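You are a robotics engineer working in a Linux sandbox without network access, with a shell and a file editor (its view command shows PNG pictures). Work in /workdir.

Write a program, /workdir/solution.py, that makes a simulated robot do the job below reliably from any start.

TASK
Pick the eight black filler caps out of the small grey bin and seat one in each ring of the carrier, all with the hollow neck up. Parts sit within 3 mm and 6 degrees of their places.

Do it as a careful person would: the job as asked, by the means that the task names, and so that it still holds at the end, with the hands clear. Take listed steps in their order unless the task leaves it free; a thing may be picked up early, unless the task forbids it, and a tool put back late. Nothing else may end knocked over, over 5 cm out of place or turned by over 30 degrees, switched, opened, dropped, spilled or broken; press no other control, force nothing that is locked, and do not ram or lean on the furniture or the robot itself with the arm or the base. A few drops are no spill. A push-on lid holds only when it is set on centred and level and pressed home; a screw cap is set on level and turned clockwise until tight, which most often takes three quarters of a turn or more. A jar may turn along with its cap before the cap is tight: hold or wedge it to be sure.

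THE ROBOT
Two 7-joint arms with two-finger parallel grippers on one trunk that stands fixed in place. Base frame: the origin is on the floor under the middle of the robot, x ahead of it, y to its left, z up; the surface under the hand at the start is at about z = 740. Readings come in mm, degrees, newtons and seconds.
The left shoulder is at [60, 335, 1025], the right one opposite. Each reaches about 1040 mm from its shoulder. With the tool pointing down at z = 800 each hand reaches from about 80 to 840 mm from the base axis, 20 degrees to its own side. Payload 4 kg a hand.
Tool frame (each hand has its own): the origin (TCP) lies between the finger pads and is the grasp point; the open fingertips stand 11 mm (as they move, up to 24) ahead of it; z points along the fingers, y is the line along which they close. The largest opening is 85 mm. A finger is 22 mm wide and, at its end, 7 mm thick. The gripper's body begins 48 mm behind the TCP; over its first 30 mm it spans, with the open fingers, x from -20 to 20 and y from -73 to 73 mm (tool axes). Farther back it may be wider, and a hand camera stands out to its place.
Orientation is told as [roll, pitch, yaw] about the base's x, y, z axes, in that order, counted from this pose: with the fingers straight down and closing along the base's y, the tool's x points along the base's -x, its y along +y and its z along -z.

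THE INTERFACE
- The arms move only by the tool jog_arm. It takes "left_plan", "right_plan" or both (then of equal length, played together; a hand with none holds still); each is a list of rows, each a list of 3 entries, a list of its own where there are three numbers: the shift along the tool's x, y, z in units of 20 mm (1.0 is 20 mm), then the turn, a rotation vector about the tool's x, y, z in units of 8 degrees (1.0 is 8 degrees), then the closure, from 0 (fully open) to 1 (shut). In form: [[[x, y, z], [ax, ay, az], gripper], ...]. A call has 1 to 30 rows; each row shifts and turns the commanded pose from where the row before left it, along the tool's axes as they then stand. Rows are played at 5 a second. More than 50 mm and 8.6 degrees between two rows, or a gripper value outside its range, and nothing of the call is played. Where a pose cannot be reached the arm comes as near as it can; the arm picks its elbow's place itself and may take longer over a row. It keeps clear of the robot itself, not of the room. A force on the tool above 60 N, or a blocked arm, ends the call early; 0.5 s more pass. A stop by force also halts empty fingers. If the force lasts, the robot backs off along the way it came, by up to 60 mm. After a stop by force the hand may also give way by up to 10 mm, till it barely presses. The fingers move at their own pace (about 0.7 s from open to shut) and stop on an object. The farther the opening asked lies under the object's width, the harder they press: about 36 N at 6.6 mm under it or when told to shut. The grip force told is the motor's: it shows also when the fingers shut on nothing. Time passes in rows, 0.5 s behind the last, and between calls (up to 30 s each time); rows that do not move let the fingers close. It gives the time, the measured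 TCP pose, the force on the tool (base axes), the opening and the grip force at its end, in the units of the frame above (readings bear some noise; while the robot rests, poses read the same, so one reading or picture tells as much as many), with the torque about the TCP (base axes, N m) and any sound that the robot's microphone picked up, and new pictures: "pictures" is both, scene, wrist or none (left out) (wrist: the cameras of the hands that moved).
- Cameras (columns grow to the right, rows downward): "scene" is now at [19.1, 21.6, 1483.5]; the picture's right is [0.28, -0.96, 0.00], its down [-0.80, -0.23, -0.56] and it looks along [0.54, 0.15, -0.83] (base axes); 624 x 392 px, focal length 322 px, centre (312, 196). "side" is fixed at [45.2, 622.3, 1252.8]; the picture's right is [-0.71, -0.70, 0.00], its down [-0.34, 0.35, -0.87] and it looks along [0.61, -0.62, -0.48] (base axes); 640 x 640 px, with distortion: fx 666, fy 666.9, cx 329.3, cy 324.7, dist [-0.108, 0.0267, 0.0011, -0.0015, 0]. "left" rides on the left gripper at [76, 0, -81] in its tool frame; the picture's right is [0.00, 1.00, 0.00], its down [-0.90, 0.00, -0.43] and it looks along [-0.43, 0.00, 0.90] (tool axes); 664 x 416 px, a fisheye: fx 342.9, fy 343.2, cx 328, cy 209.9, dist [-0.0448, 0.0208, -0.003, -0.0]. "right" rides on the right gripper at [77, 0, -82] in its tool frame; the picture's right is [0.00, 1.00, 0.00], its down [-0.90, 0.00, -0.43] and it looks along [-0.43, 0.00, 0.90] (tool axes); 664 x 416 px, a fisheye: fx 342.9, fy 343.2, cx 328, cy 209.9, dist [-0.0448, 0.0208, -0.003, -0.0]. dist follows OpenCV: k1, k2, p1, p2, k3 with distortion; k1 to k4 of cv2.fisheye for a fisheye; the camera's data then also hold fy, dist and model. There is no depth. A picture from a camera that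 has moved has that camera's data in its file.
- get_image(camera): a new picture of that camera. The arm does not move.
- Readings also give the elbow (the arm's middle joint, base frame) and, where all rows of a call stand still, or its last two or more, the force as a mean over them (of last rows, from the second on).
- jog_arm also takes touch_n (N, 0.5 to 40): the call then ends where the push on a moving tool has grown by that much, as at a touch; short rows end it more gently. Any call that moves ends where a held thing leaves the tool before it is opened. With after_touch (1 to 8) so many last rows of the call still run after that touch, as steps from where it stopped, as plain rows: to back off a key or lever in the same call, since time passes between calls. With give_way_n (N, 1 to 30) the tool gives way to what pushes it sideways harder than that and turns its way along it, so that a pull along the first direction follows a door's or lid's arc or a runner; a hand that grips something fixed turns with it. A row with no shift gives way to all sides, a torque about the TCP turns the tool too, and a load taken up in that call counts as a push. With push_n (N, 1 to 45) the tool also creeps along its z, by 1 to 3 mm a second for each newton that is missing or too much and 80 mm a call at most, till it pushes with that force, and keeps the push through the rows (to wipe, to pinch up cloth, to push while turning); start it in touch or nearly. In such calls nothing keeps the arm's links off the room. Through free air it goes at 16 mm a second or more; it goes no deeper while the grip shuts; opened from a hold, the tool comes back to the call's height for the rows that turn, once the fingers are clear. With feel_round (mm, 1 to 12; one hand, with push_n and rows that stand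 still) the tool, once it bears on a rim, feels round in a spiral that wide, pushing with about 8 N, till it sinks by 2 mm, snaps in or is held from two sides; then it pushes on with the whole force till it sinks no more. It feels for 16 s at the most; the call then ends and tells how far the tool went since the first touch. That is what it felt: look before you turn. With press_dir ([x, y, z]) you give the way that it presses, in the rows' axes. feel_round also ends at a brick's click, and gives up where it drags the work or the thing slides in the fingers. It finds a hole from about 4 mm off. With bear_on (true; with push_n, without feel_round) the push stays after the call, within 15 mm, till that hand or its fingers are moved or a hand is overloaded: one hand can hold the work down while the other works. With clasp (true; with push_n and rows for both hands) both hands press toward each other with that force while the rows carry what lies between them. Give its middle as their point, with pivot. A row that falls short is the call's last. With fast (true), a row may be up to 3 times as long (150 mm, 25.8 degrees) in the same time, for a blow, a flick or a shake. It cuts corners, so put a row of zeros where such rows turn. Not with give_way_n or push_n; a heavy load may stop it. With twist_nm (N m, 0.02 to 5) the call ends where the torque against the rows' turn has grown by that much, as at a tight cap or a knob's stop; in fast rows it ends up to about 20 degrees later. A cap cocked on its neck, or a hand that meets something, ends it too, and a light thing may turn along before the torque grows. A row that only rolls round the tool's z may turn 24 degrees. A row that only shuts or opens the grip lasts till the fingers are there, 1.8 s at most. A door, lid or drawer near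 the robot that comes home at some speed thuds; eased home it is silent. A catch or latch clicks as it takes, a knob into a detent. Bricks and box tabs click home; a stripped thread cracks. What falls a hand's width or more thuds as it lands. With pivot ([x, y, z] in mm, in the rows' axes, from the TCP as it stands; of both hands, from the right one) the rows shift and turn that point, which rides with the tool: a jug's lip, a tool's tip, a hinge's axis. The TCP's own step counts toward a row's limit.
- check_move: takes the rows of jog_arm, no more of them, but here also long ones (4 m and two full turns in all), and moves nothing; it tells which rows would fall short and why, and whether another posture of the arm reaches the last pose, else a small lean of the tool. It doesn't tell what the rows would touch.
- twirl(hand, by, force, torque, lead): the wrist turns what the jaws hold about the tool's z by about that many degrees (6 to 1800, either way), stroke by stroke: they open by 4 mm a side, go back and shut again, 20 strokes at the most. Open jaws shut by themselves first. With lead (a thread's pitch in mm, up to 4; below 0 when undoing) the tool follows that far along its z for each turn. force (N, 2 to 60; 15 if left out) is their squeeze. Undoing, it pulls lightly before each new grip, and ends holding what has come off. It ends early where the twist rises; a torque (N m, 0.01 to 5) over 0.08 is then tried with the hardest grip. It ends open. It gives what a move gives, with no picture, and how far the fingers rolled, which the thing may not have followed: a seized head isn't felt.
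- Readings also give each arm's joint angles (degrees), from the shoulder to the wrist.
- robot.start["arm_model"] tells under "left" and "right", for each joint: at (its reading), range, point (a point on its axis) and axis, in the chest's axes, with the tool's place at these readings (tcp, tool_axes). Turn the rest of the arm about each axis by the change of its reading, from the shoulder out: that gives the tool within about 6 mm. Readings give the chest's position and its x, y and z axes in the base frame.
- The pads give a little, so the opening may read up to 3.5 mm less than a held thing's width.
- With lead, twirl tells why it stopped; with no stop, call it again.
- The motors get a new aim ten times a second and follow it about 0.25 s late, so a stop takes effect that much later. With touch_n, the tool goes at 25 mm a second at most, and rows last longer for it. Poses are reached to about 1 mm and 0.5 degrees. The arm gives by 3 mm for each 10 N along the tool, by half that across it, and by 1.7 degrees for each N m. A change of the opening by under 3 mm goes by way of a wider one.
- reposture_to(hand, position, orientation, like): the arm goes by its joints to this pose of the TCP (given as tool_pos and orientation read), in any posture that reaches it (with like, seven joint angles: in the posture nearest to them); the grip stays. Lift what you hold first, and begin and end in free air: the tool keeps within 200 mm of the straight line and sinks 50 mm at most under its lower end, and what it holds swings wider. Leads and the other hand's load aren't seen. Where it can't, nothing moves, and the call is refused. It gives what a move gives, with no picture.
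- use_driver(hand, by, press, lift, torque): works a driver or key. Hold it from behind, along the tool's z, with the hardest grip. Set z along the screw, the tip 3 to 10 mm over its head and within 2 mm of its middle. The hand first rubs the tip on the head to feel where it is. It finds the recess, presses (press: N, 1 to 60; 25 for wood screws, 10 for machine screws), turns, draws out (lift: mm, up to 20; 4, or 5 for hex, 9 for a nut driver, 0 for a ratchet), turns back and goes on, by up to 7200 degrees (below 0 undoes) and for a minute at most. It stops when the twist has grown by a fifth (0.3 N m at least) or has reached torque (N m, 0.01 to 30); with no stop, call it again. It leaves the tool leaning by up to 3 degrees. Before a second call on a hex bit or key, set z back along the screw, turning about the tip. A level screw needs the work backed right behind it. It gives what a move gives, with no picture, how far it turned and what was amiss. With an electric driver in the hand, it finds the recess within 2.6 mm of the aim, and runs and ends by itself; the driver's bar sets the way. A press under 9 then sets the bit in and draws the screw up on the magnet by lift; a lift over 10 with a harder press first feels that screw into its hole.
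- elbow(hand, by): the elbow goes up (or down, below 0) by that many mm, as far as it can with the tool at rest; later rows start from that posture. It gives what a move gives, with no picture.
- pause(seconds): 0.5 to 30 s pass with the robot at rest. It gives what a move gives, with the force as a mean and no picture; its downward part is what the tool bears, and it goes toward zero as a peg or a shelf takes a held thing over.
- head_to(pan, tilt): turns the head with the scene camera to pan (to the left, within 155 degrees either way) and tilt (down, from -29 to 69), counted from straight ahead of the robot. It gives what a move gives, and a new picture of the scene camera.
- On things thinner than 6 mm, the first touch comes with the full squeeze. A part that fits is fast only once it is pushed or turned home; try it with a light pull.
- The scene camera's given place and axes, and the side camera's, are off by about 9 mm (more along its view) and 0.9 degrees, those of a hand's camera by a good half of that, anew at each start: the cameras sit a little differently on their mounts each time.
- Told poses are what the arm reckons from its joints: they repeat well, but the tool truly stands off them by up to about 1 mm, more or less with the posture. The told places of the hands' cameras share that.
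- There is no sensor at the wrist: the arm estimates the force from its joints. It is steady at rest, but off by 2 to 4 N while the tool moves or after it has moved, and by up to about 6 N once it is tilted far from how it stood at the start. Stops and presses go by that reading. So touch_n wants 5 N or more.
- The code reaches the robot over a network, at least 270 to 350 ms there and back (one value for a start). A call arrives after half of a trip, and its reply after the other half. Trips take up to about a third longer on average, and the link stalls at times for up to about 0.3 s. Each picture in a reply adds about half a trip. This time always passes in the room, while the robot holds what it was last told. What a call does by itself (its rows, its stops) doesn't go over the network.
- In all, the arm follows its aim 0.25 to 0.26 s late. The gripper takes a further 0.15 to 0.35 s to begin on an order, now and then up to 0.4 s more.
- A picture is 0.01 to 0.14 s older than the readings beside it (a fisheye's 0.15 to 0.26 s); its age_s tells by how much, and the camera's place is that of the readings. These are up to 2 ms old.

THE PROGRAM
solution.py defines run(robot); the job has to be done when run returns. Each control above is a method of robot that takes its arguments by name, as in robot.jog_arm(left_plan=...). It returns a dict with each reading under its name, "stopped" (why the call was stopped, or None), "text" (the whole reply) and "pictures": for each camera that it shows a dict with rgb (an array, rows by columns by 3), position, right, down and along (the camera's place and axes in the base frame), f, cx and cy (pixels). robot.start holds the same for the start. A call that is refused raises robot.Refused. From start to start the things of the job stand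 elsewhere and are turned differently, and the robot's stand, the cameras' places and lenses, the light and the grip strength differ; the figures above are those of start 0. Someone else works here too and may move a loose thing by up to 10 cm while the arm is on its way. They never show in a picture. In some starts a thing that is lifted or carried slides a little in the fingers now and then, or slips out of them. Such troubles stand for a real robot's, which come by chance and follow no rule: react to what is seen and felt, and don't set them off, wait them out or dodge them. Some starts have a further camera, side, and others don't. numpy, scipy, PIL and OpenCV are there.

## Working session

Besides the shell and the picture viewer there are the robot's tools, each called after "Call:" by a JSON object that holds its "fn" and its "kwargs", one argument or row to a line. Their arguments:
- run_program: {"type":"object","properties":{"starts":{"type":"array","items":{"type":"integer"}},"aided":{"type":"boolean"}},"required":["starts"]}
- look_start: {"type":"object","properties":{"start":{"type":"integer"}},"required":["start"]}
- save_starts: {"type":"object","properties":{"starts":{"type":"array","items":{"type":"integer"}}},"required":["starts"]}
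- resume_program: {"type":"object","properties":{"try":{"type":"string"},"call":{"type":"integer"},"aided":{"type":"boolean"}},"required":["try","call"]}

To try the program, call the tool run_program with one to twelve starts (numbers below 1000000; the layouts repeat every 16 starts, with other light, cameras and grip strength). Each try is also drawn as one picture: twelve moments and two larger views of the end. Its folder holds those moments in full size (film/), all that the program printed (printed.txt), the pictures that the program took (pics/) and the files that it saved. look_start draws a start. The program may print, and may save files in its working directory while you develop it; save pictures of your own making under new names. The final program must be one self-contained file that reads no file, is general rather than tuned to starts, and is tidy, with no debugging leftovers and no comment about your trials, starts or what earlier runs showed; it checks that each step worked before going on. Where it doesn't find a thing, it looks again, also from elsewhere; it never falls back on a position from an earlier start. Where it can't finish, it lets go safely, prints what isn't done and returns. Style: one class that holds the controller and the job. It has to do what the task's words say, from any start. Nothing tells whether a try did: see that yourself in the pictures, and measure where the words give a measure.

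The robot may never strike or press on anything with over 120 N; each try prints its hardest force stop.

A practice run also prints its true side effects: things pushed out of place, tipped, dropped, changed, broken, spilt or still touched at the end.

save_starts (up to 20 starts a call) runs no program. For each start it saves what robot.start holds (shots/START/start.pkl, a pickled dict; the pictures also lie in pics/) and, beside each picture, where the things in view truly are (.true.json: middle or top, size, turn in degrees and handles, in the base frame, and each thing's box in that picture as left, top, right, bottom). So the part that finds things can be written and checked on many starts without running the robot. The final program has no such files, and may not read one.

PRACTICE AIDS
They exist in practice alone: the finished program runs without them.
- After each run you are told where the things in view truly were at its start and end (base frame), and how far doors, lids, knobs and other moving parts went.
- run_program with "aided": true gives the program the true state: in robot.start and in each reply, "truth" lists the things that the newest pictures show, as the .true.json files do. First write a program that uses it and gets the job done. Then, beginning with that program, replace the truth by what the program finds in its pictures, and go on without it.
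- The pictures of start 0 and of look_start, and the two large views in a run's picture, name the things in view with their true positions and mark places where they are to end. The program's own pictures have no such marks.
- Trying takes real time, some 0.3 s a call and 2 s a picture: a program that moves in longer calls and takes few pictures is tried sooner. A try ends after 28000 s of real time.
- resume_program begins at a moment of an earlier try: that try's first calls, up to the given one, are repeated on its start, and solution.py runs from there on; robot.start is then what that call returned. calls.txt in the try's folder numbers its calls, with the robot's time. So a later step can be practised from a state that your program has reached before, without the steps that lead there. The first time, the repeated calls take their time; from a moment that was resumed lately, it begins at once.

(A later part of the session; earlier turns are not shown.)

```bash
cd /workdir; cat src/p1_base.py
```

```text
"""Seat eight filler caps, neck up, in the rings of a carrier.

The hand cameras are calibrated on the finger pads and on the things in view.
Carrier, bin and caps are found by fitting their outlines to the pictures.
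A cap that lies neck up is taken by the neck. Any other is taken by the flange
or the rib and turned over by passing it to the other hand.

Lengths are in mm, angles in degrees, and poses are 4 x 4 matrices.
"""

import warnings
from types import SimpleNamespace

import cv2
import numpy as np
from scipy import ndimage
from scipy.spatial.distance import cdist
from scipy.spatial.transform import Rotation

HANDS = ("left", "right")
OTHER = {"left": "right", "right": "left"}
SIDE = {"left": 1.0, "right": -1.0}
POINTING_DOWN = np.diag([-1.0, 1.0, -1.0, 1.0])
FULL_OPENING = 85.0
ROUGH_TABLE_Z = 740.0
TRAVEL_HEIGHT = 145.0  # of the TCP over the table
APPROACH = 50.0  # from the last look at a cap to the grasp
STANDOFF = 70.0  # between the hands before and after a cap is passed on
ARM_GAP = 185.0  # between the middle lines of the two arms
ELBOW_MARGIN = 12.0  # a stretched elbow has no reach to spare
PLAIN = 0.55  # the least score of an outline that is really there
MOST_STEPS, MOST_TROUBLES = 120, 12

# A cap's frame: origin in its middle, z toward the neck's mouth, x along the rib.
CAP_END = 17.5
FLANGE_R, FLANGE_LOW, FLANGE_HIGH = 26.7, -8.7, -3.6
NECK_R, MOUTH_R, MOUTH_Z = 18.9, 15.3, 16.7
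BOSS_R, BORE_R, BOSS_Z = 6.5, 3.85, 7.45  # the small tube inside the neck
# How a cap can lie: lean, height of its middle, yaws.
RESTS = ((180.0, 17.5, [0]),  # on its mouth
         (0.0, 17.5, [0]),  # upright on its rib
         (18.4, 17.5, range(0, 360, 30)),  # on its rib and its flange
         (113.0, 23.4, range(0, 360, 20)))  # on its side

# The carrier's frame: origin under its middle, x along the rows.
RINGS = np.array([(x, y) for y in (-64.0, 64.0) for x in (-120.0, -40.0, 40.0, 120.0)])
RING_R, RING_WALL_R, LEDGE_R = 33.4, 29.2, 23.7
RING_LOW, LEDGE_Z, RING_HIGH = 48.8, 53.7, 63.0
SEAT_Z = 63.0  # of a seated cap's middle
PERCHES = np.vstack([RINGS, [(-80, 0), (0, 0), (80, 0)]])  # a cap can also lie between the arms

BIN_HALF, BIN_HIGH, BIN_WALL, BIN_FLOOR = 150.0, 60.0, 3.0, 5.0

# Ways to hold a cap. The pads meet it at the height contact and reach past that by depth.
# The hand comes from the neck's side (facing 180) or the rib's, with this opening, at one
# of the spins about the cap's axis and one of the tilts about its own closing line.
# The holds by the lip only serve to get a cap out of a tight place.
NECK = SimpleNamespace(width=38.2, opening=51.0, facing=180.0, contact=9.0, depth=6.5,
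                       spins=range(0, 360, 15), tilts=range(-30, 31, 10), cost=0.0)
FLANGE = SimpleNamespace(width=53.8, opening=63.0, facing=0.0, contact=-6.0, depth=13.0,
                         spins=range(0, 360, 15), tilts=range(-90, 91, 10), cost=4.0)
RIB = SimpleNamespace(width=6.0, opening=20.0, facing=0.0, contact=-13.0, depth=4.2,
                      spins=(0, 180), tilts=range(-20, 21, 10), cost=12.0)
LIPS = [SimpleNamespace(width=38.2, opening=51.0, facing=180.0, contact=13.5, depth=depth,
                        spins=range(0, 360, 15), tilts=range(-90, 91, 10), cost=cost)
        for depth, cost in ((5.0, 20.0), (2.0, 26.0))]

# Where a hand surveys the table from: x, y toward its own side, and yaw.
LOOKOUTS = ((610, 190, 180), (520, 260, 110), (690, 90, 180), (640, 400, 160), (380, 150, 180),
            (190, 150, 0))

PARKING = {"left": (330, 530), "right": (345, -420)}  # the right side has a wall

# By how much a fit may shift a thing along x, y, z and turn it about them.
FIXED = (1e-4,) * 6
MOUNT_PLAY = (5.0, 5.0, 8.0, 0.7, 0.7, 0.7)
LYING_PLAY = (5.0, 5.0, 0.3, 0.7, 0.7, 20.0)
STANDING_PLAY = (2.0, 2.0, 0.2, 0.02, 0.02, 1.0)
HELD_PLAY = (0.3, 0.3, 0.3, 0.1, 0.1, 0.1)
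SLID_PLAY = (1.0, 0.5, 1.0, 0.5, 2.0, 0.5)
SEATED_PLAY = (2.0, 2.0, 1.0, 2.0, 2.0, 1e-4)

# The part of the table that is mapped, as cells.
CELL = 3.0
MAP_X, MAP_Y = np.arange(101.0, 1100.0, CELL), np.arange(-810.0, 810.0, CELL)
FLOOR_WITHIN = 340.0  # up to this x, whatever is not table is floor


# --- Poses -------------------------------------------------------------------

def unit(v):
    return v / np.maximum(np.linalg.norm(v, axis=-1, keepdims=True), 1e-9)


def shift(x=0.0, y=0.0, z=0.0):
    """Translations; the arguments may be arrays."""
    offset = np.stack(np.broadcast_arrays(x, y, z), -1)
    pose = np.tile(np.eye(4), offset.shape[:-1] + (1, 1))
    pose[..., :3, 3] = offset
    return pose


def turn(x=0.0, y=0.0, z=0.0):
    """Rotations by rotation vectors; the arguments may be arrays."""
    vector = np.stack(np.broadcast_arrays(x, y, z), -1)
    pose = np.tile(np.eye(4), vector.shape[:-1] + (1, 1))
    matrices = Rotation.from_rotvec(vector.reshape(-1, 3), degrees=True).as_matrix()
    pose[..., :3, :3] = matrices.reshape(vector.shape + (3,))
    return pose


def turn_between(a, b):
    """The rotation vector, in the axes of a, that turns pose a into pose b."""
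    return Rotation.from_matrix(a[:3, :3].T @ b[:3, :3]).as_rotvec(degrees=True)


def to_world(pose, points):
    return points @ np.swapaxes(pose[..., :3, :3], -1, -2) + pose[..., None, :3, 3]


def to_local(pose, points):
    return (points - pose[:3, 3]) @ pose[:3, :3]


def distance(a, b):
    return np.linalg.norm(a[..., :3, 3] - b[..., :3, 3], axis=-1)


def axis_angle(a, b):
    """The angle between the z axes of two poses."""
    return np.degrees(np.arccos(np.clip((a[..., :3, 2] * b[..., :3, 2]).sum(-1), -1, 1)))


def aligned(pose, like):
    """A pose turned about its own z so that it is as near as can be to another."""
    x, y = like[:3, 0] @ pose[:3, :2]
    return pose @ turn(z=np.degrees(np.arctan2(y, x)))


def combinations(*values):
    return [grid.ravel() for grid in np.meshgrid(*values, indexing="ij")]


def straight_path(start, goal, step):
    """Poses from start (left out) to goal, at most step mm and 8 degrees apart."""
    rotation = turn_between(start, goal)
    count = max(1.0, distance(start, goal) / step, np.linalg.norm(rotation) / 8.0)
    part = np.linspace(0.0, 1.0, int(np.ceil(count)) + 1)[1:]
    path = start @ turn(*np.outer(rotation, part))
    path[:, :3, 3] = start[:3, 3] + np.outer(part, goal[:3, 3] - start[:3, 3])
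    return path


def roll_pitch_yaw(pose):
    with warnings.catch_warnings():
        warnings.simplefilter("ignore")  # gimbal lock does no harm here
        return Rotation.from_matrix((pose @ POINTING_DOWN)[:3, :3]).as_euler("xyz", degrees=True)


# --- The arms ----------------------------------------------------------------

def arm_model(start, hand):
    """An arm's joint axes and tool pose in the base frame, at the start's angles."""
    model = start["arm_model"][hand]
    chest = shift(*start["chest position"])
    chest[:3, :3] = np.transpose(start["chest axes"])
    tool = shift(*model["tcp"])
    tool[:3, :3] = Rotation.from_matrix(np.transpose(model["tool_axes"])).as_matrix()
    axes = unit(np.array(model["axis"]) @ chest[:3, :3].T)
    limits = np.array(model["range"])
    limits[3, 0] += ELBOW_MARGIN
    return SimpleNamespace(
        at=np.array(model["at"]), limits=limits, tool=chest @ tool,
        points=to_world(chest, np.array(model["point"])), axes=axes,
        crosses=[np.cross(np.eye(3), axis) for axis in axes])


def forward(arm, angles):
    """Tool poses, joint places and joint axes for rows of joint angles."""
    change = np.radians(angles - arm.at)[..., None, None]
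    link = np.tile(np.eye(4), (len(angles), 1, 1))
    points, axes = [], []
    for i, cross in enumerate(arm.crosses):
        points.append(link[:, :3, :3] @ arm.points[i] + link[:, :3, 3])
        axes.append(link[:, :3, :3] @ arm.axes[i])
        link[:, :3, :3] = link[:, :3, :3] @ (
            np.eye(3) + np.sin(change[:, i]) * cross + (1 - np.cos(change[:, i])) * (cross @ cross))
        link[:, :3, 3] = points[-1] - link[:, :3, :3] @ arm.points[i]
    return link @ arm.tool, np.stack(points, 1), np.stack(axes, 1)


def inverse(arm, goals, angles, rounds, elbow_up=False):
    """Joint angles for tool poses by least joint motion, and what is left short."""
    for _ in range(rounds):
        tools, points, axes = forward(arm, angles)
        twist = Rotation.from_matrix(goals[:, :3, :3] @ np.swapaxes(tools[:, :3, :3], 1, 2))
        error = np.hstack([(goals - tools)[:, :3, 3] / 300, twist.as_rotvec()])
        columns = np.concatenate([np.cross(axes, tools[:, None, :3, 3] - points) / 300, axes], 2)
        if elbow_up:
            columns[:, 2] = 0
        normal = np.swapaxes(columns, 1, 2) @ columns + 1e-3 * np.eye(6)
        step = (columns @ np.linalg.solve(normal, error[..., None]))[..., 0]
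        angles = angles + np.degrees(step / np.maximum(1, 2 * np.abs(step).max(1, keepdims=True)))
    return angles, 300 * np.linalg.norm(error, axis=1)


def joint_room(arm, angles):
    """How far the joint nearest to an end of its range is from it."""
    return np.minimum(angles - arm.limits[:, 0], arm.limits[:, 1] - angles).min(-1)


def arm_points(arm, angles):
    """Points along the middle line of an arm and at its camera, for rows of joint angles."""
    tools, points, _ = forward(arm, angles)
    joints = [points[:, 1], points[:, 3], points[:, 5], tools[:, :3, 3],
              (tools @ shift(70, 0, -92))[:, :3, 3]]
    return np.hstack([np.linspace(a, b, 6, axis=1) for a, b in zip(joints, joints[1:])])


def postures(arm, goals):
    """Elbow-up joint angles for tool poses, and their joint room (-99: out of reach)."""
    length = np.linalg.norm(arm.tool[:3, 3] - arm.points[5])
    wrist = goals[:, :3, 3] - length * goals[:, :3, 2] - arm.points[1]
    angles = np.tile([0.0, 45.0, 0.0, 75.0, 0.0, 65.0, 0.0], (len(goals), 1))
    angles[:, 0] = np.degrees(np.arctan2(wrist[:, 1], wrist[:, 0])) * arm.axes[0, 2]
    tools = forward(arm, angles)[0]
    across = goals[:, :3, 0]
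    angles[:, 6] = (np.sign(arm.axes[6] @ arm.tool[:3, 2]) * np.degrees(np.arctan2(
        (across * tools[:, :3, 1]).sum(1), (across * tools[:, :3, 0]).sum(1))))
    angles, short = inverse(arm, goals, angles, 14, elbow_up=True)
    angles = (angles + 180) % 360 - 180
    return angles, np.where(short < 1.0, joint_room(arm, angles), -99.0)


# --- Shapes ------------------------------------------------------------------
# A shape is made of upright tubes (x, y, low z, high z, inner r, outer r) and of
# boxes (low corner, high corner). Its edges are rows of a point and a tangent.

def shape(tubes=(), boxes=(), edges=(), flanks=(), mouth=None, boss=None):
    boxes = np.array(boxes, float).reshape(-1, 2, 3)
    size = max([np.linalg.norm(np.abs(box).max(0)) for box in boxes]
               + [np.hypot(np.hypot(x, y) + outer, max(-low, high))
                  for x, y, low, high, _, outer in tubes])
    return SimpleNamespace(tubes=list(tubes), boxes=boxes, edges=list(edges), flanks=flanks,
                           mouth=mouth, boss=boss, size=size)


def circle(x, y, z, radius, count, first=0.0, last=360.0):
    angle = np.radians(first + (last - first) * (np.arange(count) + 0.5) / count)
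    cos, sin = np.cos(angle), np.sin(angle)
    return np.stack([x + radius * cos, y + radius * sin, z + 0 * cos, -sin, cos, 0 * cos], 1)


def segment(start, end, count):
    start, end = np.array(start, float), np.array(end, float)
    part = (np.arange(count)[:, None] + 0.5) / count
    return np.hstack([start + part * (end - start), np.tile(unit(end - start), (count, 1))])


def cap_shape():
    rims = [(FLANGE_LOW, FLANGE_R), (FLANGE_HIGH, FLANGE_R), (15.4, NECK_R), (17.0, 17.7)]
    return shape(
        tubes=[(0, 0, FLANGE_LOW, FLANGE_HIGH, 0, FLANGE_R), (0, 0, FLANGE_HIGH, 3, 0, 18.2),
               (0, 0, 3, 15.4, 0, NECK_R), (0, 0, 15.4, 17.0, 0, 17.7)],
        edges=[circle(0, 0, z, radius, 48) for z, radius in rims],
        flanks=[(FLANGE_LOW, FLANGE_HIGH, FLANGE_R, 2), (4, 14, NECK_R, 4)],
        mouth=circle(0, 0, MOUTH_Z, MOUTH_R, 32),
        boss=np.vstack([circle(0, 0, BOSS_Z, BOSS_R, 16) * (1, 1, 1, -1, -1, -1),
                        circle(0, 0, BOSS_Z, BORE_R, 10)]))


def carrier_shape():
    tubes, edges = [], []
    rims = [(RING_LOW, RING_R), (RING_LOW, LEDGE_R), (LEDGE_Z, LEDGE_R),
            (RING_HIGH, RING_WALL_R), (RING_HIGH, RING_R)]
    for x, y in RINGS:
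        gap = 90 * np.sign(y)
        tubes += [(x, y, RING_LOW, LEDGE_Z, LEDGE_R, RING_R),
                  (x, y, LEDGE_Z, RING_HIGH, RING_WALL_R, RING_R)]
        edges += [circle(x, y, z, radius, 24, gap + 48, gap + 312) for z, radius in rims]
    arms = [((x - 11, -33, 46), (x + 11, 33, 57)) for x in RINGS[:4, 0]]
    return shape(tubes, arms, edges)


def bin_shape():
    outer, inner, boxes = BIN_HALF, BIN_HALF - BIN_WALL, []
    for low, high in ((-outer, -inner), (inner, outer)):
        boxes += [((low, -outer, 0), (high, outer, BIN_HIGH)),
                  ((-outer, low, 0), (outer, high, BIN_HIGH))]
    ends = np.array([(inner, 15 - inner, BIN_HIGH), (inner, inner - 15, BIN_HIGH)])
    mouth = np.vstack([segment(*to_world(turn(z=yaw), ends), 40) for yaw in (0, 90, 180, 270)])
    return shape(boxes=boxes + [((-outer, -outer, 0), (outer, outer, BIN_FLOOR))], mouth=mouth)


def fingertip(opening):
    """How far the fingertips stand ahead of the TCP: they swing on links."""
    return 11.0 + 0.93 * (np.sqrt(57.1 ** 2 - (opening / 2 - 4.9) ** 2) - 43.0)


def gripper_shape(opening):
    """Pads, their backs, the knuckles and the links, then the body."""
    tip, boxes = fingertip(opening), []
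    for half, inner, outer, near, far in ((11, 0, 6.5, 0, 38), (7.5, 6.5, 13.5, 6, 42),
                                          (14, 0, 33, 41, 58), (20, -3, 31, 56, 75)):
        inner, outer = opening / 2 + inner, opening / 2 + outer
        boxes += [((-half, inner, tip - far), (half, outer, tip - near)),
                  ((-half, -outer, tip - far), (half, -inner, tip - near))]
    return shape([(0, 0, -150, -78, 0, 42)], boxes + [((-20, -73, -90), (20, 73, -48))])


def pads_shape(opening):
    tip, edges = fingertip(opening), []
    for y in (-opening / 2, opening / 2):
        edges += [segment((-6, y, tip), (6, y, tip), 12),
                  segment((-11, y, tip - 5), (-11, y, tip - 33), 20)]
    return shape(boxes=gripper_shape(opening).boxes[:2], edges=edges)


def hand_spheres(opening):
    """Spheres (x, y, z, radius) in the tool frame that outline the hand and its camera."""
    spheres = []
    for low, high in gripper_shape(opening).boxes:
        for x, y in zip(*combinations((low[0], high[0]), (low[1], high[1]))):
            spheres += [(x, y, z, 0) for z in np.linspace(low[2], high[2], 7)]
        for x in (low[0], high[0]):
            count = int((high[1] - low[1]) / 7) + 2
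            spheres += [(x, y, high[2], 0) for y in np.linspace(low[1], high[1], count)[1:-1]]
    spheres += [(0, 0, z, 48) for z in range(-100, -320, -35)]
< truncated lines 329-382 >
...n met
    for x, y, low, high, inner, outer in form.tubes:
        ends = (np.array([[low - grow], [high + grow]]) - eye[2]) / sight[:, 2]
        enter, leave = np.maximum(ends.min(0), 0), np.minimum(ends.max(0), limit)
        origin = eye[:2] - (x, y)
        a, b = (sight[:, :2] ** 2).sum(1), sight[:, :2] @ origin
        at = np.stack([np.minimum(np.maximum(-b / a, enter), leave), enter, leave])
        radius = np.sqrt(np.abs(a * at * at + 2 * b * at + origin @ origin))
        met |= (enter <= leave) & (radius[0] <= outer + grow) & (radius.max(0) >= inner - grow)
    for low, high in form.boxes:
        first, second = (low - grow - eye) / sight, (high + grow - eye) / sight
        met |= (np.maximum(np.minimum(first, second).max(1), 0)
                <= np.minimum(np.maximum(first, second).min(1), limit))
    return met


def outline(form, pose, eye):
    """A shape's edges as seen from eye: points, and normals from dark to light.

    Their part is 0 on the silhouette, 1 on the mouth and 2 on the boss; trust tells
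    how sharp each is.
    """
    eye, edges = to_local(pose, eye), [np.zeros((0, 6))] + form.edges
    for low, high, radius, count in form.flanks:
        spread = np.arccos(radius / max(np.hypot(*eye[:2]), radius))
        for angle in np.arctan2(eye[1], eye[0]) + np.array([-spread, spread]):
            x, y = radius * np.cos(angle), radius * np.sin(angle)
            edges.append(segment((x, y, low), (x, y, high), count))
    parts = [np.vstack(edges)]
    if form.mouth is not None and eye[2] - form.mouth[0, 2] > 0.3 * np.linalg.norm(eye):
        parts.append(form.mouth)
        if form.boss is not None:
            at_mouth = form.boss[:, :2] + eye[:2] * (MOUTH_Z - BOSS_Z) / (eye[2] - BOSS_Z)
            parts.append(form.boss[np.linalg.norm(at_mouth, axis=1) < MOUTH_R - 2])
    edges = np.vstack(parts)
    part = np.repeat(range(len(parts)), [len(each) for each in parts])
    points, inside = edges[:, :3], part > 0
    normals = np.cross(unit(points - eye), edges[:, 3:])
    normals, crosswise = unit(normals), np.linalg.norm(normals, axis=1) > 0.45
    ahead = sight_meets(form, shift(), eye, points + 0.3 * normals)
    behind = sight_meets(form, shift(), eye, points - 0.3 * normals)
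    normals[ahead & ~inside] *= -1
    trust = np.ones(len(points))
    if form.boss is not None:  # the mouth's edge is rounded, and wanders with the light
        trust[part == 1] = 0.05
    edges = SimpleNamespace(points=to_world(pose, points), normals=normals @ pose[:3, :3].T,
                            part=part, trust=trust)
    return selected(edges, crosswise & ((ahead != behind) | inside))


def selected(edges, keep):
    return SimpleNamespace(**{name: values[keep] for name, values in vars(edges).items()})


# --- Pictures ----------------------------------------------------------------

def project(view, points):
    """Pixels of points in a fisheye view."""
    local = to_local(view.pose, points)
    radius = np.maximum(np.hypot(local[..., 0], local[..., 1]), 1e-9)
    angle = np.minimum(np.arctan2(radius, local[..., 2]), 1.6)
    bent = angle * np.polyval(view.lens, angle * angle)
    return local[..., :2] * (bent / radius)[..., None] * view.focal + view.centre


def sights(view, pixels):
    """Points 1 mm from the camera on the lines of sight of pixels."""
    flat = (pixels - view.centre) / view.focal
    angle = bent = np.maximum(np.linalg.norm(flat, axis=-1, keepdims=True), 1e-9)
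    for _ in range(5):
        angle = bent / np.polyval(view.lens, angle * angle)
    return to_world(view.pose, np.hstack([flat * np.sin(angle) / bent, np.cos(angle)]))


def sample(image, pixels):
    """An image's values at pixels; 0 outside it."""
    flat = pixels.reshape(-1, 2)
    rows = np.vstack([flat, np.zeros((-len(flat) % 256 + 256, 2))]).astype(np.float32)
    values = cv2.remap(image, rows.reshape(-1, 256, 2), None, cv2.INTER_LINEAR)
    return values.ravel()[:len(flat)].reshape(pixels.shape[:-1])


def coarse_mask(view, test):
    """A picture-sized mask from a test of the line of sight of every fourth pixel."""
    height, width = view.grey.shape
    rows, columns = combinations(np.arange(1.5, height, 4), np.arange(1.5, width, 4))
    mask = test(sights(view, np.stack([columns, rows], 1))).reshape(len(np.unique(rows)), -1)
    return cv2.resize(mask.astype(np.float32), (width, height))


def nearest_edges(view, edges, reach):
    """The rising edge across each outline point, within reach pixels.

    Gives its offset in pixels, its contrast, and the pixels per mm along the normal.
    """
    points, normals = edges.points, edges.normals
    pixels = project(view, points)
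    tangents = unit(np.cross(normals, points - view.pose[:3, 3]))
    along = unit(project(view, points + tangents) - pixels)
    across = along[:, ::-1] * (-1, 1)
    scale = ((project(view, points + normals) - pixels) * across).sum(1)
    across *= np.sign(scale)[:, None]
    steps = np.arange(-reach - 1, reach + 1.1, 0.5)
    line = pixels[:, None] + across[:, None] * steps[:, None]
    profile = sum(sample(view.grey, line + side * along[:, None]) for side in (-1, 0, 1)) / 3
    slope, steps = profile[:, 2:] - profile[:, :-2], steps[1:-1]
    best = np.argmax((slope * np.exp(-0.5 * (steps / reach) ** 2))[:, 1:-1], 1) + 1
    before, peak, after = (slope[np.arange(len(best)), best + i] for i in (-1, 0, 1))
    fine = np.clip((before - after) / np.minimum(before - 2 * peak + after, -1e-6), -2, 2) / 4
    level = profile[np.arange(len(best)), best + 1]
    return steps[best] + fine, peak / (np.abs(level) + 12), np.abs(scale)


def edge_score(view, edges, width, moves=None):
    """How plainly, up to 1, the picture turns from dark to light at edges, for each of moves."""
    points = edges.points if moves is None else edges.points + moves[:, None]
    inner = sample(view.grey, project(view, points - width * edges.normals))
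    outer = sample(view.grey, project(view, points + width * edges.normals))
    return np.clip((outer - inner) / (outer + inner + 24) / 0.3, -0.5, 1)


def map_points(z):
    return np.stack(np.broadcast_arrays(MAP_X[:, None], MAP_Y, z), -1)


def best_match(layer, pattern, yaws):
    """Slide and turn pattern(x, y) over the map layer(yaw): the best score, x, y and yaw."""
    span = np.arange(-75, 76) * CELL
    grid = np.stack(np.broadcast_arrays(span[:, None], span, 0.0), -1)
    matches = []
    for yaw in yaws:
        local = to_local(turn(z=yaw), grid)
        kernel = pattern(local[..., 0], local[..., 1]).astype(np.float32)
        kernel /= np.where(kernel > 0, (kernel > 0).sum(), (kernel < 0).sum())
        score = cv2.filter2D(layer(yaw).astype(np.float32), -1, kernel.astype(np.float32),
                             borderType=cv2.BORDER_CONSTANT)
        i, j = np.unravel_index(score.argmax(), score.shape)
        matches.append((score[i, j], MAP_X[i], MAP_Y[j], yaw))
    return max(matches)


def carrier_pattern(x, y):
    """1 on the carrier's rings and arms, -1 on the light ground beside them."""
    radius = np.min([np.hypot(x - ring_x, y - ring_y) for ring_x, ring_y in RINGS], 0)
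    from_arm = np.min([np.abs(x - ring_x) for ring_x in RINGS[:4, 0]], 0)
    dark = ((radius > LEDGE_R) & (radius < RING_R) & (np.abs(y) < 88)
            | (from_arm < 9) & (np.abs(y) < 33))
    light = (radius > RING_R + 4) & (radius < RING_R + 14) & ((from_arm > 15) | (np.abs(y) > 64))
    return dark * 1.0 - light


def bin_pattern(x, y):
    """1 on the two sides of the bin's rim that cross its x axis, -1 on the other two."""
    on_rim = np.abs(np.maximum(np.abs(x), np.abs(y)) - BIN_HALF + BIN_WALL) < 6
    return on_rim * np.sign(np.abs(x) - np.abs(y))


def camera_pose(picture):
    pose = shift(*picture["position"])
    axes = np.transpose([picture["right"], picture["down"], picture["along"]])
    pose[:3, :3] = Rotation.from_matrix(axes).as_matrix()
    return pose


def in_sight(view, points, things=(), but=None):
    """Which points lie in the picture, with no hand or dark thing in line with them."""
    pixels = project(view, points)
    seen = ((pixels > 4) & (pixels < np.array(view.grey.shape[::-1]) - 5)).all(1)
    seen &= np.linalg.norm(pixels - view.centre, axis=1) < 0.53 * view.grey.shape[1]
    for item in [*view.hands, *view.held.values(), *things]:
        if item is not but and seen.any():
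            limit, grow = (1.0, 0.0) if item.form is BIN else (np.inf, 1.5)
            seen[seen] = ~sight_meets(item.form, item.pose, view.pose[:3, 3], points[seen],
                                      limit, grow)
    return seen


def visible_outline(view, item, things=()):
    edges = outline(item.form, item.pose, view.pose[:3, 3])
    if all(item.form is not form for form in (CAP, CARRIER, BIN)):
        return edges
    seen = in_sight(view, edges.points, things, item)
    if item.form is CAP:
        seen[edges.part > 0] = in_sight(view, edges.points[edges.part > 0], but=item)
    return selected(edges, seen)


def support(views, item, things=()):
    """The mean edge scores and the point counts of a cap's silhouette, mouth and boss."""
    sums, counts = np.zeros(3), np.zeros(3)
    for view in views:
        edges = visible_outline(view, item, things)
        pixel = distance(view.pose, item.pose) / view.focal[0]
        sums += np.bincount(edges.part, edge_score(view, edges, max(1.2, 1.5 * pixel)), 3)
        counts += np.bincount(edges.part, minlength=3)
    return sums / np.maximum(counts, 1), counts


def best_placed(poses, offsets, views, things):
    """Poses of a cap, each moved by the one of offsets that suits the views best; best first."""
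    ranking = []
    for pose in poses:
        total, count = 0, 20
        for view in views:
            edges = visible_outline(view, thing(CAP, pose), things)
            total = total + edge_score(view, edges, 2.2, offsets).sum(1)
            count += len(edges.points)
        ranking.append((total.max() / count, shift(*offsets[total.argmax()]) @ pose))
    return [pose for _, pose in sorted(ranking, key=lambda trial: -trial[0])]


def unexplained(view, things):
    """A picture that is 1 where it is dark for no known reason, and -4 where it is light."""
    free = coarse_mask(view, lambda points: in_sight(view, points, things))
    return np.where(view.grey > 0.4 * np.percentile(view.grey, 80), -4, free).astype(np.float32)


def cover_score(view, image, pose, offsets):
    """How well a cap, moved by each of offsets, covers an image and matches the mouth seen."""
    eye = view.pose[:3, 3]
    across = np.linalg.svd((pose[:3, 3] - eye)[None])[2][1:]
    points = pose[:3, 3] + np.transpose(combinations(*[np.arange(-30, 31, 3.0)] * 2)) @ across
    points = points[sight_meets(CAP, pose, eye, points)]
    area = (170 / np.linalg.norm(pose[:3, 3] + offsets - eye, axis=1)) ** 2
    edges = outline(CAP, pose, eye)
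    return (area * sample(image, project(view, points + offsets[:, None])).sum(1)
            + 3 * (edge_score(view, selected(edges, edges.part == 1), 1.8, offsets) - 0.5).sum(1))


def edge_rates(frame, edges):
    """How far edges move along their normals for small shifts and turns of a frame."""
    normals = edges.normals @ frame[:3, :3]
    return np.hstack([normals, np.radians(np.cross(to_local(frame, edges.points), normals))])


def mapped(view, image, z):
    """An image laid on the plane at height z, and where that is not hidden by a hand."""
    if view.clear is None:
        view.clear = coarse_mask(view, lambda points: in_sight(view, points))
        view.clear = cv2.erode(view.clear, np.ones((5, 5)))
    pixels = project(view, map_points(z))
    return sample(image, pixels), sample(view.clear, pixels) > 0.99


def cell_of(points):
    cells = np.rint((points[..., :2] - (MAP_X[0], MAP_Y[0])) / CELL).astype(int)
    return (np.clip(cells[..., 0], 0, len(MAP_X) - 1), np.clip(cells[..., 1], 0, len(MAP_Y) - 1))


def disc(outer, inner=-1.0):
    span = np.arange(-int(outer / CELL), int(outer / CELL) + 1) * CELL
    radius = np.hypot(span[:, None], span)
    return ((radius <= outer) & (radius > inner)).astype(np.uint8)


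def dark_spots(view, floor):
    """Places over the table where something dark of a cap's size is seen, the plainest first."""
    eye, edge = view.pose[:3, 3], floor.pose[:3, 3]
    z = edge[2] + 23
    level, seen = mapped(view, np.log(view.grey + 12), z)
    seen[MAP_X < np.interp(z, (edge[2], eye[2]), (edge[0], eye[0]))] = False
    means, enough = [], True
    for kernel in (disc(20), disc(43, 33)):
        kernel = kernel / kernel.sum()
        share = cv2.filter2D(seen.astype(np.float32), -1, kernel)
        means.append(cv2.filter2D(level * seen, -1, kernel) / np.maximum(share, 0.1))
        enough &= share > 0.45
    contrast = (means[1] - means[0]) * enough
    peaks = (contrast > 0.3) & (contrast == ndimage.maximum_filter(contrast, 13))
    spots = map_points(z)[peaks]
    middle = np.minimum(means[0] + 0.65 * contrast, np.log(0.55 * np.percentile(view.grey, 80)))
    plain = np.ones(len(spots), bool)
    for radii, sign, least in (((6, 11, 15), -1, 0.85), ((38,), 1, 0.65)):
        cells = cell_of(spots[:, None] + np.vstack([circle(0, 0, 0, r, 24)[:, :3] for r in radii]))
        agree = seen[cells] & (sign * (level[cells] - middle[peaks][:, None]) > 0)
        plain &= agree.sum(1) > least * seen[cells].sum(1)
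    return spots[plain][np.argsort(-contrast[peaks][plain])]


def grain(view, points, first, second):
    """The picture's slope at points along two directions, as a complex number, squared."""
    def slope(step):
        ahead, behind = (sample(view.grey, project(view, points + s * step)) for s in (1, -1))
        return np.log((ahead + 12) / (behind + 12))

    return (slope(first) + 1j * slope(second)) ** 2


def rib_seen(views, pose):
    """How plainly, up to 1, a cap's back shows a straight rib, and the rib's turn from its x."""
    x, y = combinations(*[np.arange(-15, 15.1, 0.75)] * 2)
    points = to_world(pose, shift(x, y, FLANGE_LOW - 4)[np.hypot(x, y) < 15, :3, 3])
    slopes = np.concatenate([grain(view, points[in_sight(view, points)], *pose[:3, :2].T)
                             for view in views])
    return (abs(slopes.sum()) / (np.abs(slopes).sum() + 1e-6),
            np.degrees(np.angle(slopes.sum())) / 2 + 90)


def traced(views, item, things=(), inside_only=False):
    """How plainly, up to 1, edges run along an outline, whichever side is the darker one."""
    scores = []
    for view in views:
        edges = visible_outline(view, item, things)
        edges = selected(edges, edges.part >= inside_only)
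        along = unit(np.cross(edges.normals, edges.points - view.pose[:3, 3]))
        slopes = np.array([grain(view, edges.points + aside * edges.normals, edges.normals, along)
                           for aside in (-1.2, 0, 1.2)])
        scores += list(slopes.real.sum(0) / (np.abs(slopes).sum(0) + 0.02))
    return np.sum(scores) / max(len(scores), 20)
```

```bash
cd /workdir; sed -n 325,386p src/p1_base.py; cat src/p2_see.py
```

```text
        for x in (low[0], high[0]):
            count = int((high[1] - low[1]) / 7) + 2
            spheres += [(x, y, high[2], 0) for y in np.linspace(low[1], high[1], count)[1:-1]]
    spheres += [(0, 0, z, 48) for z in range(-100, -320, -35)]
    spheres += [(80, 0, -92, 32), (50, 0, -115, 25), (-50, 0, -115, 30),
                (52, -25, -165, 30), (52, 25, -165, 30)]
    return np.array(spheres, float)


CAP, CARRIER, BIN = cap_shape(), carrier_shape(), bin_shape()
CARRIER_BASE = shape(boxes=[((-165, -100, 0), (165, 100, 6)), ((-150, -20, 6), (150, 20, 46))])
CAP_BULK = shape([(0, 0, -CAP_END, FLANGE_LOW, 0, 21)] + CAP.tubes)
FLOOR = shape(boxes=[((-900, -900, 0), (0, 900, 0))])  # as it shows past the table's front edge


def grasp_pose(grip, tilt):
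    """The tool's pose in a cap's frame; tilted, the pads' low corners keep their height."""
    aside = (grip not in LIPS) * 6.0 * np.sin(np.radians(tilt))
    return (shift(z=grip.contact) @ turn(y=grip.facing + tilt)
            @ shift(aside, 0, grip.depth - np.abs(aside) - fingertip(grip.width)))


def backed_off(tools, length):
    """Tools moved as steeply upward as is possible at right angles to their closing line."""
    closing = tools[..., :3, 1]
    way = unit((0.0, 0.0, 1.0) - closing * closing[..., 2:])
    return shift(*np.moveaxis(length * way, -1, 0)) @ tools


def thing(form, pose):
    return SimpleNamespace(form=form, pose=pose, views=[])


def gap_to(form, pose, points):
    """The signed distance from points to a shape."""
    local = to_local(pose, points)
    gap = np.full(points.shape[:-1], np.inf)
    for x, y, low, high, inner, outer in form.tubes:
        radius = np.hypot(local[..., 0] - x, local[..., 1] - y)
        across = np.maximum(radius - outer, inner - radius) if inner else radius - outer
        along = np.maximum(low - local[..., 2], local[..., 2] - high)
        gap = np.minimum(gap, np.hypot(np.maximum(across, 0), np.maximum(along, 0))
                         + np.minimum(np.maximum(across, along), 0))
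    for low, high in form.boxes:
        out = np.maximum(low - local, local - high)
        gap = np.minimum(gap, np.linalg.norm(np.maximum(out, 0), axis=-1)
                         + np.minimum(out.max(-1), 0))
    return gap


def sight_meets(form, pose, eye, points, limit=np.inf, grow=0.0):
    """Which lines of sight meet a shape; with limit=1, only before they reach the points."""
    eye = to_local(pose, eye)
    sight = to_local(pose, points) - eye
    sight[np.abs(sight) < 1e-6] = 1e-6
    met = np.zeros(len(sight), bool)
    if (np.linalg.norm(np.cross(eye, unit(sight)), axis=1) > form.size + 2 * grow).all():
        return met
    for x, y, low, high, inner, outer in form.tubes:
        ends = (np.array([[low - grow], [high + grow]]) - eye[2]) / sight[:, 2]
        enter, leave = np.maximum(ends.min(0), 0), np.minimum(ends.max(0), limit)
        origin = eye[:2] - (x, y)


# --- The job -----------------------------------------------------------------

class CapSeater:
    """Looks, plans and moves. A step that goes wrong raises RuntimeError."""

    def __init__(self, robot):
        self.robot, self.now = robot, robot.start
        self.arms = {hand: arm_model(robot.start, hand) for hand in HANDS}
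        self.mounts = {
            hand: np.linalg.inv(self.tool(hand)) @ camera_pose(robot.start["pictures"][hand])
            for hand in HANDS}
        self.closure = dict.fromkeys(HANDS, 0.0)
        self.held = {}  # hand: its grip, the cap's pose in its tool frame, and if that is usable
        self.table_z, self.table_front = ROUGH_TABLE_Z, MAP_X[0]
        self.carrier = self.bin = None
        self.caps, self.views = [], []  # loose caps, and the newest views
        self.filled, self.doubtful = set(), set()  # indices of PERCHES
        self.table_seen = np.zeros((len(MAP_X), len(MAP_Y)), bool)
        self.other_seen = self.table_seen.copy()
        self.free_room = np.full(self.table_seen.shape, np.inf)
        self.calibrated = self.surveyed = False
        self.aim, self.misses = None, []  # the tool pose being tried, and those that failed

    # Readings and pictures

    def tool(self, hand):
        pose = shift(*self.now[hand + "_tool_pos"])
        pose[:3, :3] = Rotation.from_euler("xyz", self.now[hand + "_orientation"],
                                           degrees=True).as_matrix()
        return pose @ POINTING_DOWN

    def opening(self, hand):
        return self.now[hand + "_gripper_width"]

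    def angles(self, hand):
        return np.array(self.now[hand + "_joint angles"])

    def view_of(self, hand, picture):
        rgb = picture["rgb"].astype(np.float32)
        red, green, blue = cv2.split(np.log(cv2.GaussianBlur(rgb, (0, 0), 2.0) + 8))
        hands = [thing(gripper_shape(self.opening(each)), self.tool(each)) for each in HANDS]
        held = {each: thing(CAP, self.tool(each) @ hold.pose) for each, hold in self.held.items()}
        return SimpleNamespace(
            hand=hand, tool=self.tool(hand), pose=self.tool(hand) @ self.mounts[hand],
            opening=self.opening(hand), hands=hands, held=held,
            clear=None, spots=None, clipped=(rgb.max(2) > 248).astype(np.float32),
            focal=np.array([picture["f"], picture["fy"]]),
            centre=np.array([picture["cx"], picture["cy"]]),
            lens=np.append(picture["dist"][3::-1], 1.0),
            grey=cv2.GaussianBlur(rgb.mean(2), (0, 0), 0.6), green=green - (red + blue) / 2)

    def look(self, hand):
        self.take(self.robot.pause(seconds=0.5))
        view = self.view_of(hand, self.robot.get_image(camera=hand)["pictures"][hand])
        self.views = self.views[-11:] + [view]
        return view

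    # Fitting outlines

    def seat_pose(self, perch):
        return self.carrier.pose @ shift(*PERCHES[perch], SEAT_Z)

    def things(self):
        seated = [thing(CAP, self.seat_pose(ring)) for ring in self.filled | self.doubtful]
        return [item for item in (self.carrier, self.bin) if item] + self.caps + seated

    def floor(self):
        return thing(FLOOR, shift(self.table_front, 0, self.table_z))

    def backdrop(self):
        """What hides a loose cap, or is too dark for its outline to show against."""
        return self.things() + [self.floor()]

    def adjust(self, fits, reaches, things=(), axes=None, mounts=False):
        """Move things, and with mounts the cameras, till their outlines lie on the edges seen.

        fits holds a thing, its views and its play: by how much it may shift and turn
        along axes. Edges are sought within each of reaches (pixels) in turn.
        """
        play = np.ravel([each for _, _, each in fits] + [MOUNT_PLAY if mounts else FIXED] * 2)
        moved = np.zeros(len(play))
        axes = turn() if axes is None else shift(*-axes[:3, 3]) @ axes
        for reach in reaches:
            normal, pull = np.diag(play ** -2), -moved * play ** -2
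            frames = [shift(*item.pose[:3, 3]) @ axes for item, _, _ in fits]
            for slot, (item, views, _) in enumerate(fits):
                for view in views:
                    edges = visible_outline(view, item, things)
                    if len(edges.points) == 0:
                        continue
                    offset, contrast, scale = nearest_edges(view, edges, reach)
                    weight = (edges.trust * np.clip(contrast / 0.15, 0, 1) ** 2
                              / (1 + (offset / (0.4 * reach)) ** 2) ** 2)
                    rows = np.zeros((len(offset), len(fits) + 2, 6))
                    rows[:, slot] = edge_rates(frames[slot], edges)
                    rows[:, HANDS.index(view.hand) - 2] = -edge_rates(view.pose, edges)
                    rows = rows.reshape(len(offset), -1) * scale[:, None]
                    normal += rows.T @ (rows * weight[:, None])
                    pull += rows.T @ (offset * weight)
            step = np.linalg.solve(normal, pull)
            moved += step
            steps = [shift(*each[:3]) @ turn(*each[3:]) for each in step.reshape(-1, 6)]
            for (item, _, _), frame, each in zip(fits, frames, steps):
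                item.pose = frame @ each @ np.linalg.inv(frame) @ item.pose
            if mounts:
                for hand, each in zip(HANDS, steps[-2:]):
                    self.remount(hand, self.mounts[hand] @ each, [v for f in fits for v in f[1]])

    def remount(self, hand, mount, views=()):
        self.mounts[hand] = mount
        for view in self.views + list(views):
            if view.hand == hand:
                view.pose, view.clear = view.tool @ mount, None

    def find_pads(self, hand):
        """Shift a hand's camera so that its open pads are where the pictures show them."""
        views = [view for view in self.views if view.hand == hand]
        view = SimpleNamespace(**vars(views[-1]))
        view.grey = np.max([each.grey for each in views], 0)
        pads = thing(pads_shape(view.opening), view.tool)
        best = np.zeros(3)
        for step in (3.0, 0.75):
            edges = outline(pads.form, pads.pose, view.pose[:3, 3])
            grid = best + step * np.transpose(combinations(*[range(-n, n + 1) for n in (5, 5, 8)]))
            scores = edge_score(view, edges, step * 0.8, -grid @ view.pose[:3, :3].T)
            best = grid[scores.mean(1).argmax()]
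        self.remount(hand, self.mounts[hand] @ shift(*best), [view])
        return pads, [view], FIXED

    # Finding things

    def search_furniture(self, views):
        """Rough poses of the carrier, by its dark rings, and of the bin, by its rim's edges."""
        dark, rim, count = 0, 0, 0.5
        for view in views:
            grey, seen = mapped(view, view.grey, self.table_z + BIN_HIGH - 1)
            slopes = grain(view, map_points(self.table_z + BIN_HIGH), *CELL * np.eye(3)[:2])
            dark += seen * (grey < 0.45 * np.percentile(view.grey, 80))
            rim += seen * slopes / (np.abs(slopes) + 0.01)
            count += seen
        _, x, y, yaw = best_match(lambda yaw: dark / count, carrier_pattern, range(0, 180, 4))
        carrier = shift(x, y, self.table_z) @ turn(z=yaw)
        rim *= (gap_to(CARRIER_BASE, carrier, map_points(self.table_z)) > 10) / count
        _, x, y, yaw = best_match(lambda yaw: (rim * np.exp(-2j * np.radians(yaw))).real,
                                  bin_pattern, range(0, 90, 3))
        return carrier, shift(x, y, self.table_z) @ turn(z=yaw)

    def fit_furniture(self, poses, views, pads):
        """Fit carrier and bin from rough poses on; tells whether both are plainly seen."""
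        carrier, box = thing(CARRIER, poses[0]), thing(BIN, poses[1])
        fits = [(item, views, (10, 10, 2, 0.1, 0.1, 4)) for item in (carrier, box)] + pads
        for reaches in ((12, 9, 6), (4, 3, 2, 2)):
            things = [carrier, box] + [thing(CAP, carrier.pose @ shift(*ring, SEAT_Z))
                                       for ring in RINGS if self.calibrated]
            self.adjust(fits, reaches, things, mounts=bool(pads))
        if min(traced(views, carrier, things), traced(views, box, things)) < PLAIN:
            return False
        self.carrier, self.bin = carrier, box
        return True

    def map_obstacles(self, view):
        """Whatever large thing hides the table, save carrier and bin, is kept away from."""
        green, seen = mapped(view, view.green, self.table_z)
        seen &= mapped(view, view.clipped, self.table_z)[0] < 0.1
        bright = mapped(view, view.grey, self.table_z)[0] > 0.3 * np.percentile(view.grey, 80)
        neutral, greenest = np.percentile(np.append(green[seen & bright], 0), (5, 80))
        if greenest - neutral < 0.047:  # washed out, or with hardly any table in sight
            return
        table = seen & bright & (green > (neutral + greenest) / 2)
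        other = seen & ~table
        points = map_points(self.table_z)[other]
        for form, item in ((BIN, self.bin), (CARRIER, self.carrier), (CARRIER_BASE, self.carrier)):
            other[other] = ~sight_meets(form, item.pose, view.pose[:3, 3], points, grow=8.0)
            points = map_points(self.table_z)[other]
        self.table_seen |= table
        self.other_seen |= other
        hidden, bar = self.other_seen & ~self.table_seen, np.ones((45, 5))
        blocked = ndimage.binary_opening(hidden, bar) | ndimage.binary_opening(hidden, bar.T)
        if blocked.any():
            self.free_room = CELL * ndimage.distance_transform_edt(~blocked)
        past_edge = (MAP_X < FLOOR_WITHIN) & (blocked[:, np.abs(MAP_Y) < 400].mean(1) > 0.3)
        self.table_front = MAP_X[past_edge].max(initial=MAP_X[0])

    def ground_under(self, point):
        if np.abs(to_local(self.bin.pose, point)[:2]).max() < BIN_HALF:
            return self.table_z + BIN_FLOOR
        on_base = gap_to(CARRIER_BASE, self.carrier.pose, np.append(point[:2], self.table_z)) < 1
        return self.table_z + 6.0 * on_base

    def identify(self, point, views, things):
        """The cap that best explains the outlines near a point, or None."""
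        offsets = np.transpose(combinations(np.arange(-12, 13, 3.0), np.arange(-12, 13, 3.0), [0]))
        trials = []
        for lean, height, yaws in RESTS:
            poses = shift(*point[:2], self.ground_under(point) + height) @ turn(z=yaws) @ turn(lean)
            trials += best_placed(poses, offsets, views, things)[:2]
        best, least = None, 0.66
        for pose in trials:
            cap = thing(CAP, pose)
            self.adjust([(cap, views, LYING_PLAY)], (5, 3, 2, 2), things)
            scores, counts = support(views, cap, things)
            if counts[1] > 10:
                face = traced(views, cap, inside_only=True)
            else:
                face = 0.9 * rib_seen(views, cap.pose)[0] if cap.pose[2, 2] < -0.9 else 0.7
            score = (scores[0] * counts[0] / (counts[0] + 8) + 0.5 * (face - 0.7)
                     - 0.12 * (abs(cap.pose[2, 2]) < 0.7))
            if counts[0] >= 30 and score > least and traced(views[-1:], cap, things) > PLAIN:
                best, least = cap, score
        if best:
            best.views = views
            if best.pose[2, 2] < -0.9:
                best.pose = best.pose @ turn(z=rib_seen(views, best.pose)[1])
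        return best

    def identify_on_perch(self, perch, views):
        """The cap that lies askew on the carrier, or None. Dark on dark, it has few edges."""
        seat = self.seat_pose(perch)
        images = [unexplained(view, self.all_but_perch(perch)) for view in views]
        solid = to_world(self.carrier.pose, np.vstack(CARRIER.edges)[:, :3])
        solid = solid[np.linalg.norm(solid - seat[:3, 3], axis=1) < 55]
        x, y = combinations(*[np.arange(-120, 121, 20)] * 2)
        poses = (seat @ turn(x, y))[np.hypot(x, y) <= 120]
        offsets = np.transpose(combinations(*[np.arange(-n, n + 1, 4.0) for n in (20, 20, 8)]))
        for step in (10, 5, 3, 0):
            scores = np.array([
                sum(cover_score(view, image, pose, offsets) for view, image in zip(views, images))
                + 2 * np.minimum(gap_to(CAP, pose, solid - offsets[:, None]), 0).sum(1)
                for pose in poses])
            best = (shift(*offsets[scores.argmax(1)].T) @ poses)[np.argsort(-scores.max(1))[:6]]
            steps = np.arange(-1, 2) * step
            poses = (best[:, None] @ turn(*combinations(steps, steps))).reshape(-1, 4, 4)
            offsets = np.transpose(combinations(*[np.arange(-2, 3) * step / 5] * 3))
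        level_y = aligned(best[0], turn(y=90))
        return thing(CAP, level_y) if scores.max() > 30 * len(views) else None

    def spots_in(self, view):
        if view.spots is None:
            spots = dark_spots(view, self.floor())
            free = (self.free_room[cell_of(spots)] > 10) | (spots[:, 0] < self.table_front + 15)
            spots = spots[free & (np.linalg.norm(spots - view.pose[:3, 3], axis=1) < 600)]
            view.spots = spots[in_sight(view, spots, [self.carrier])]
        return view.spots

    def views_showing(self, point):
        """The newest views with a dark spot at a point."""
        return [view for view in self.views
                if (np.linalg.norm(self.spots_in(view) - point, axis=1) < 16).any()][-3:]

    def find_caps(self, view):
        """Bring the list of loose caps up to date with a view."""
        things = self.backdrop()
        self.caps = [cap for cap in self.caps if distance(view.pose, cap.pose) > 400
                     or len(visible_outline(view, cap, things).points) < 55
                     or traced([view], cap, things) > 0.3]
        for spot in self.spots_in(view):
            near = [cap for cap in self.caps if distance(cap.pose, shift(*spot)) < 33]
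            if all(traced([view], cap, self.backdrop()) < PLAIN for cap in near):
                self.learn_cap(spot, near)

    def learn_cap(self, spot, replaced):
        others = [item for item in self.backdrop() if all(item is not cap for cap in replaced)]
        views = self.views_showing(spot)
        for some in [views] * bool(views) + [[view] for view in views[::-1] if len(views) > 1]:
            cap = self.identify(spot, some, others)
            if cap and traced(views[-1:], cap, others) > PLAIN:
                self.caps = [each for each in self.caps if distance(each.pose, cap.pose) > 33]
                self.caps.append(cap)
                return cap
        return None
```

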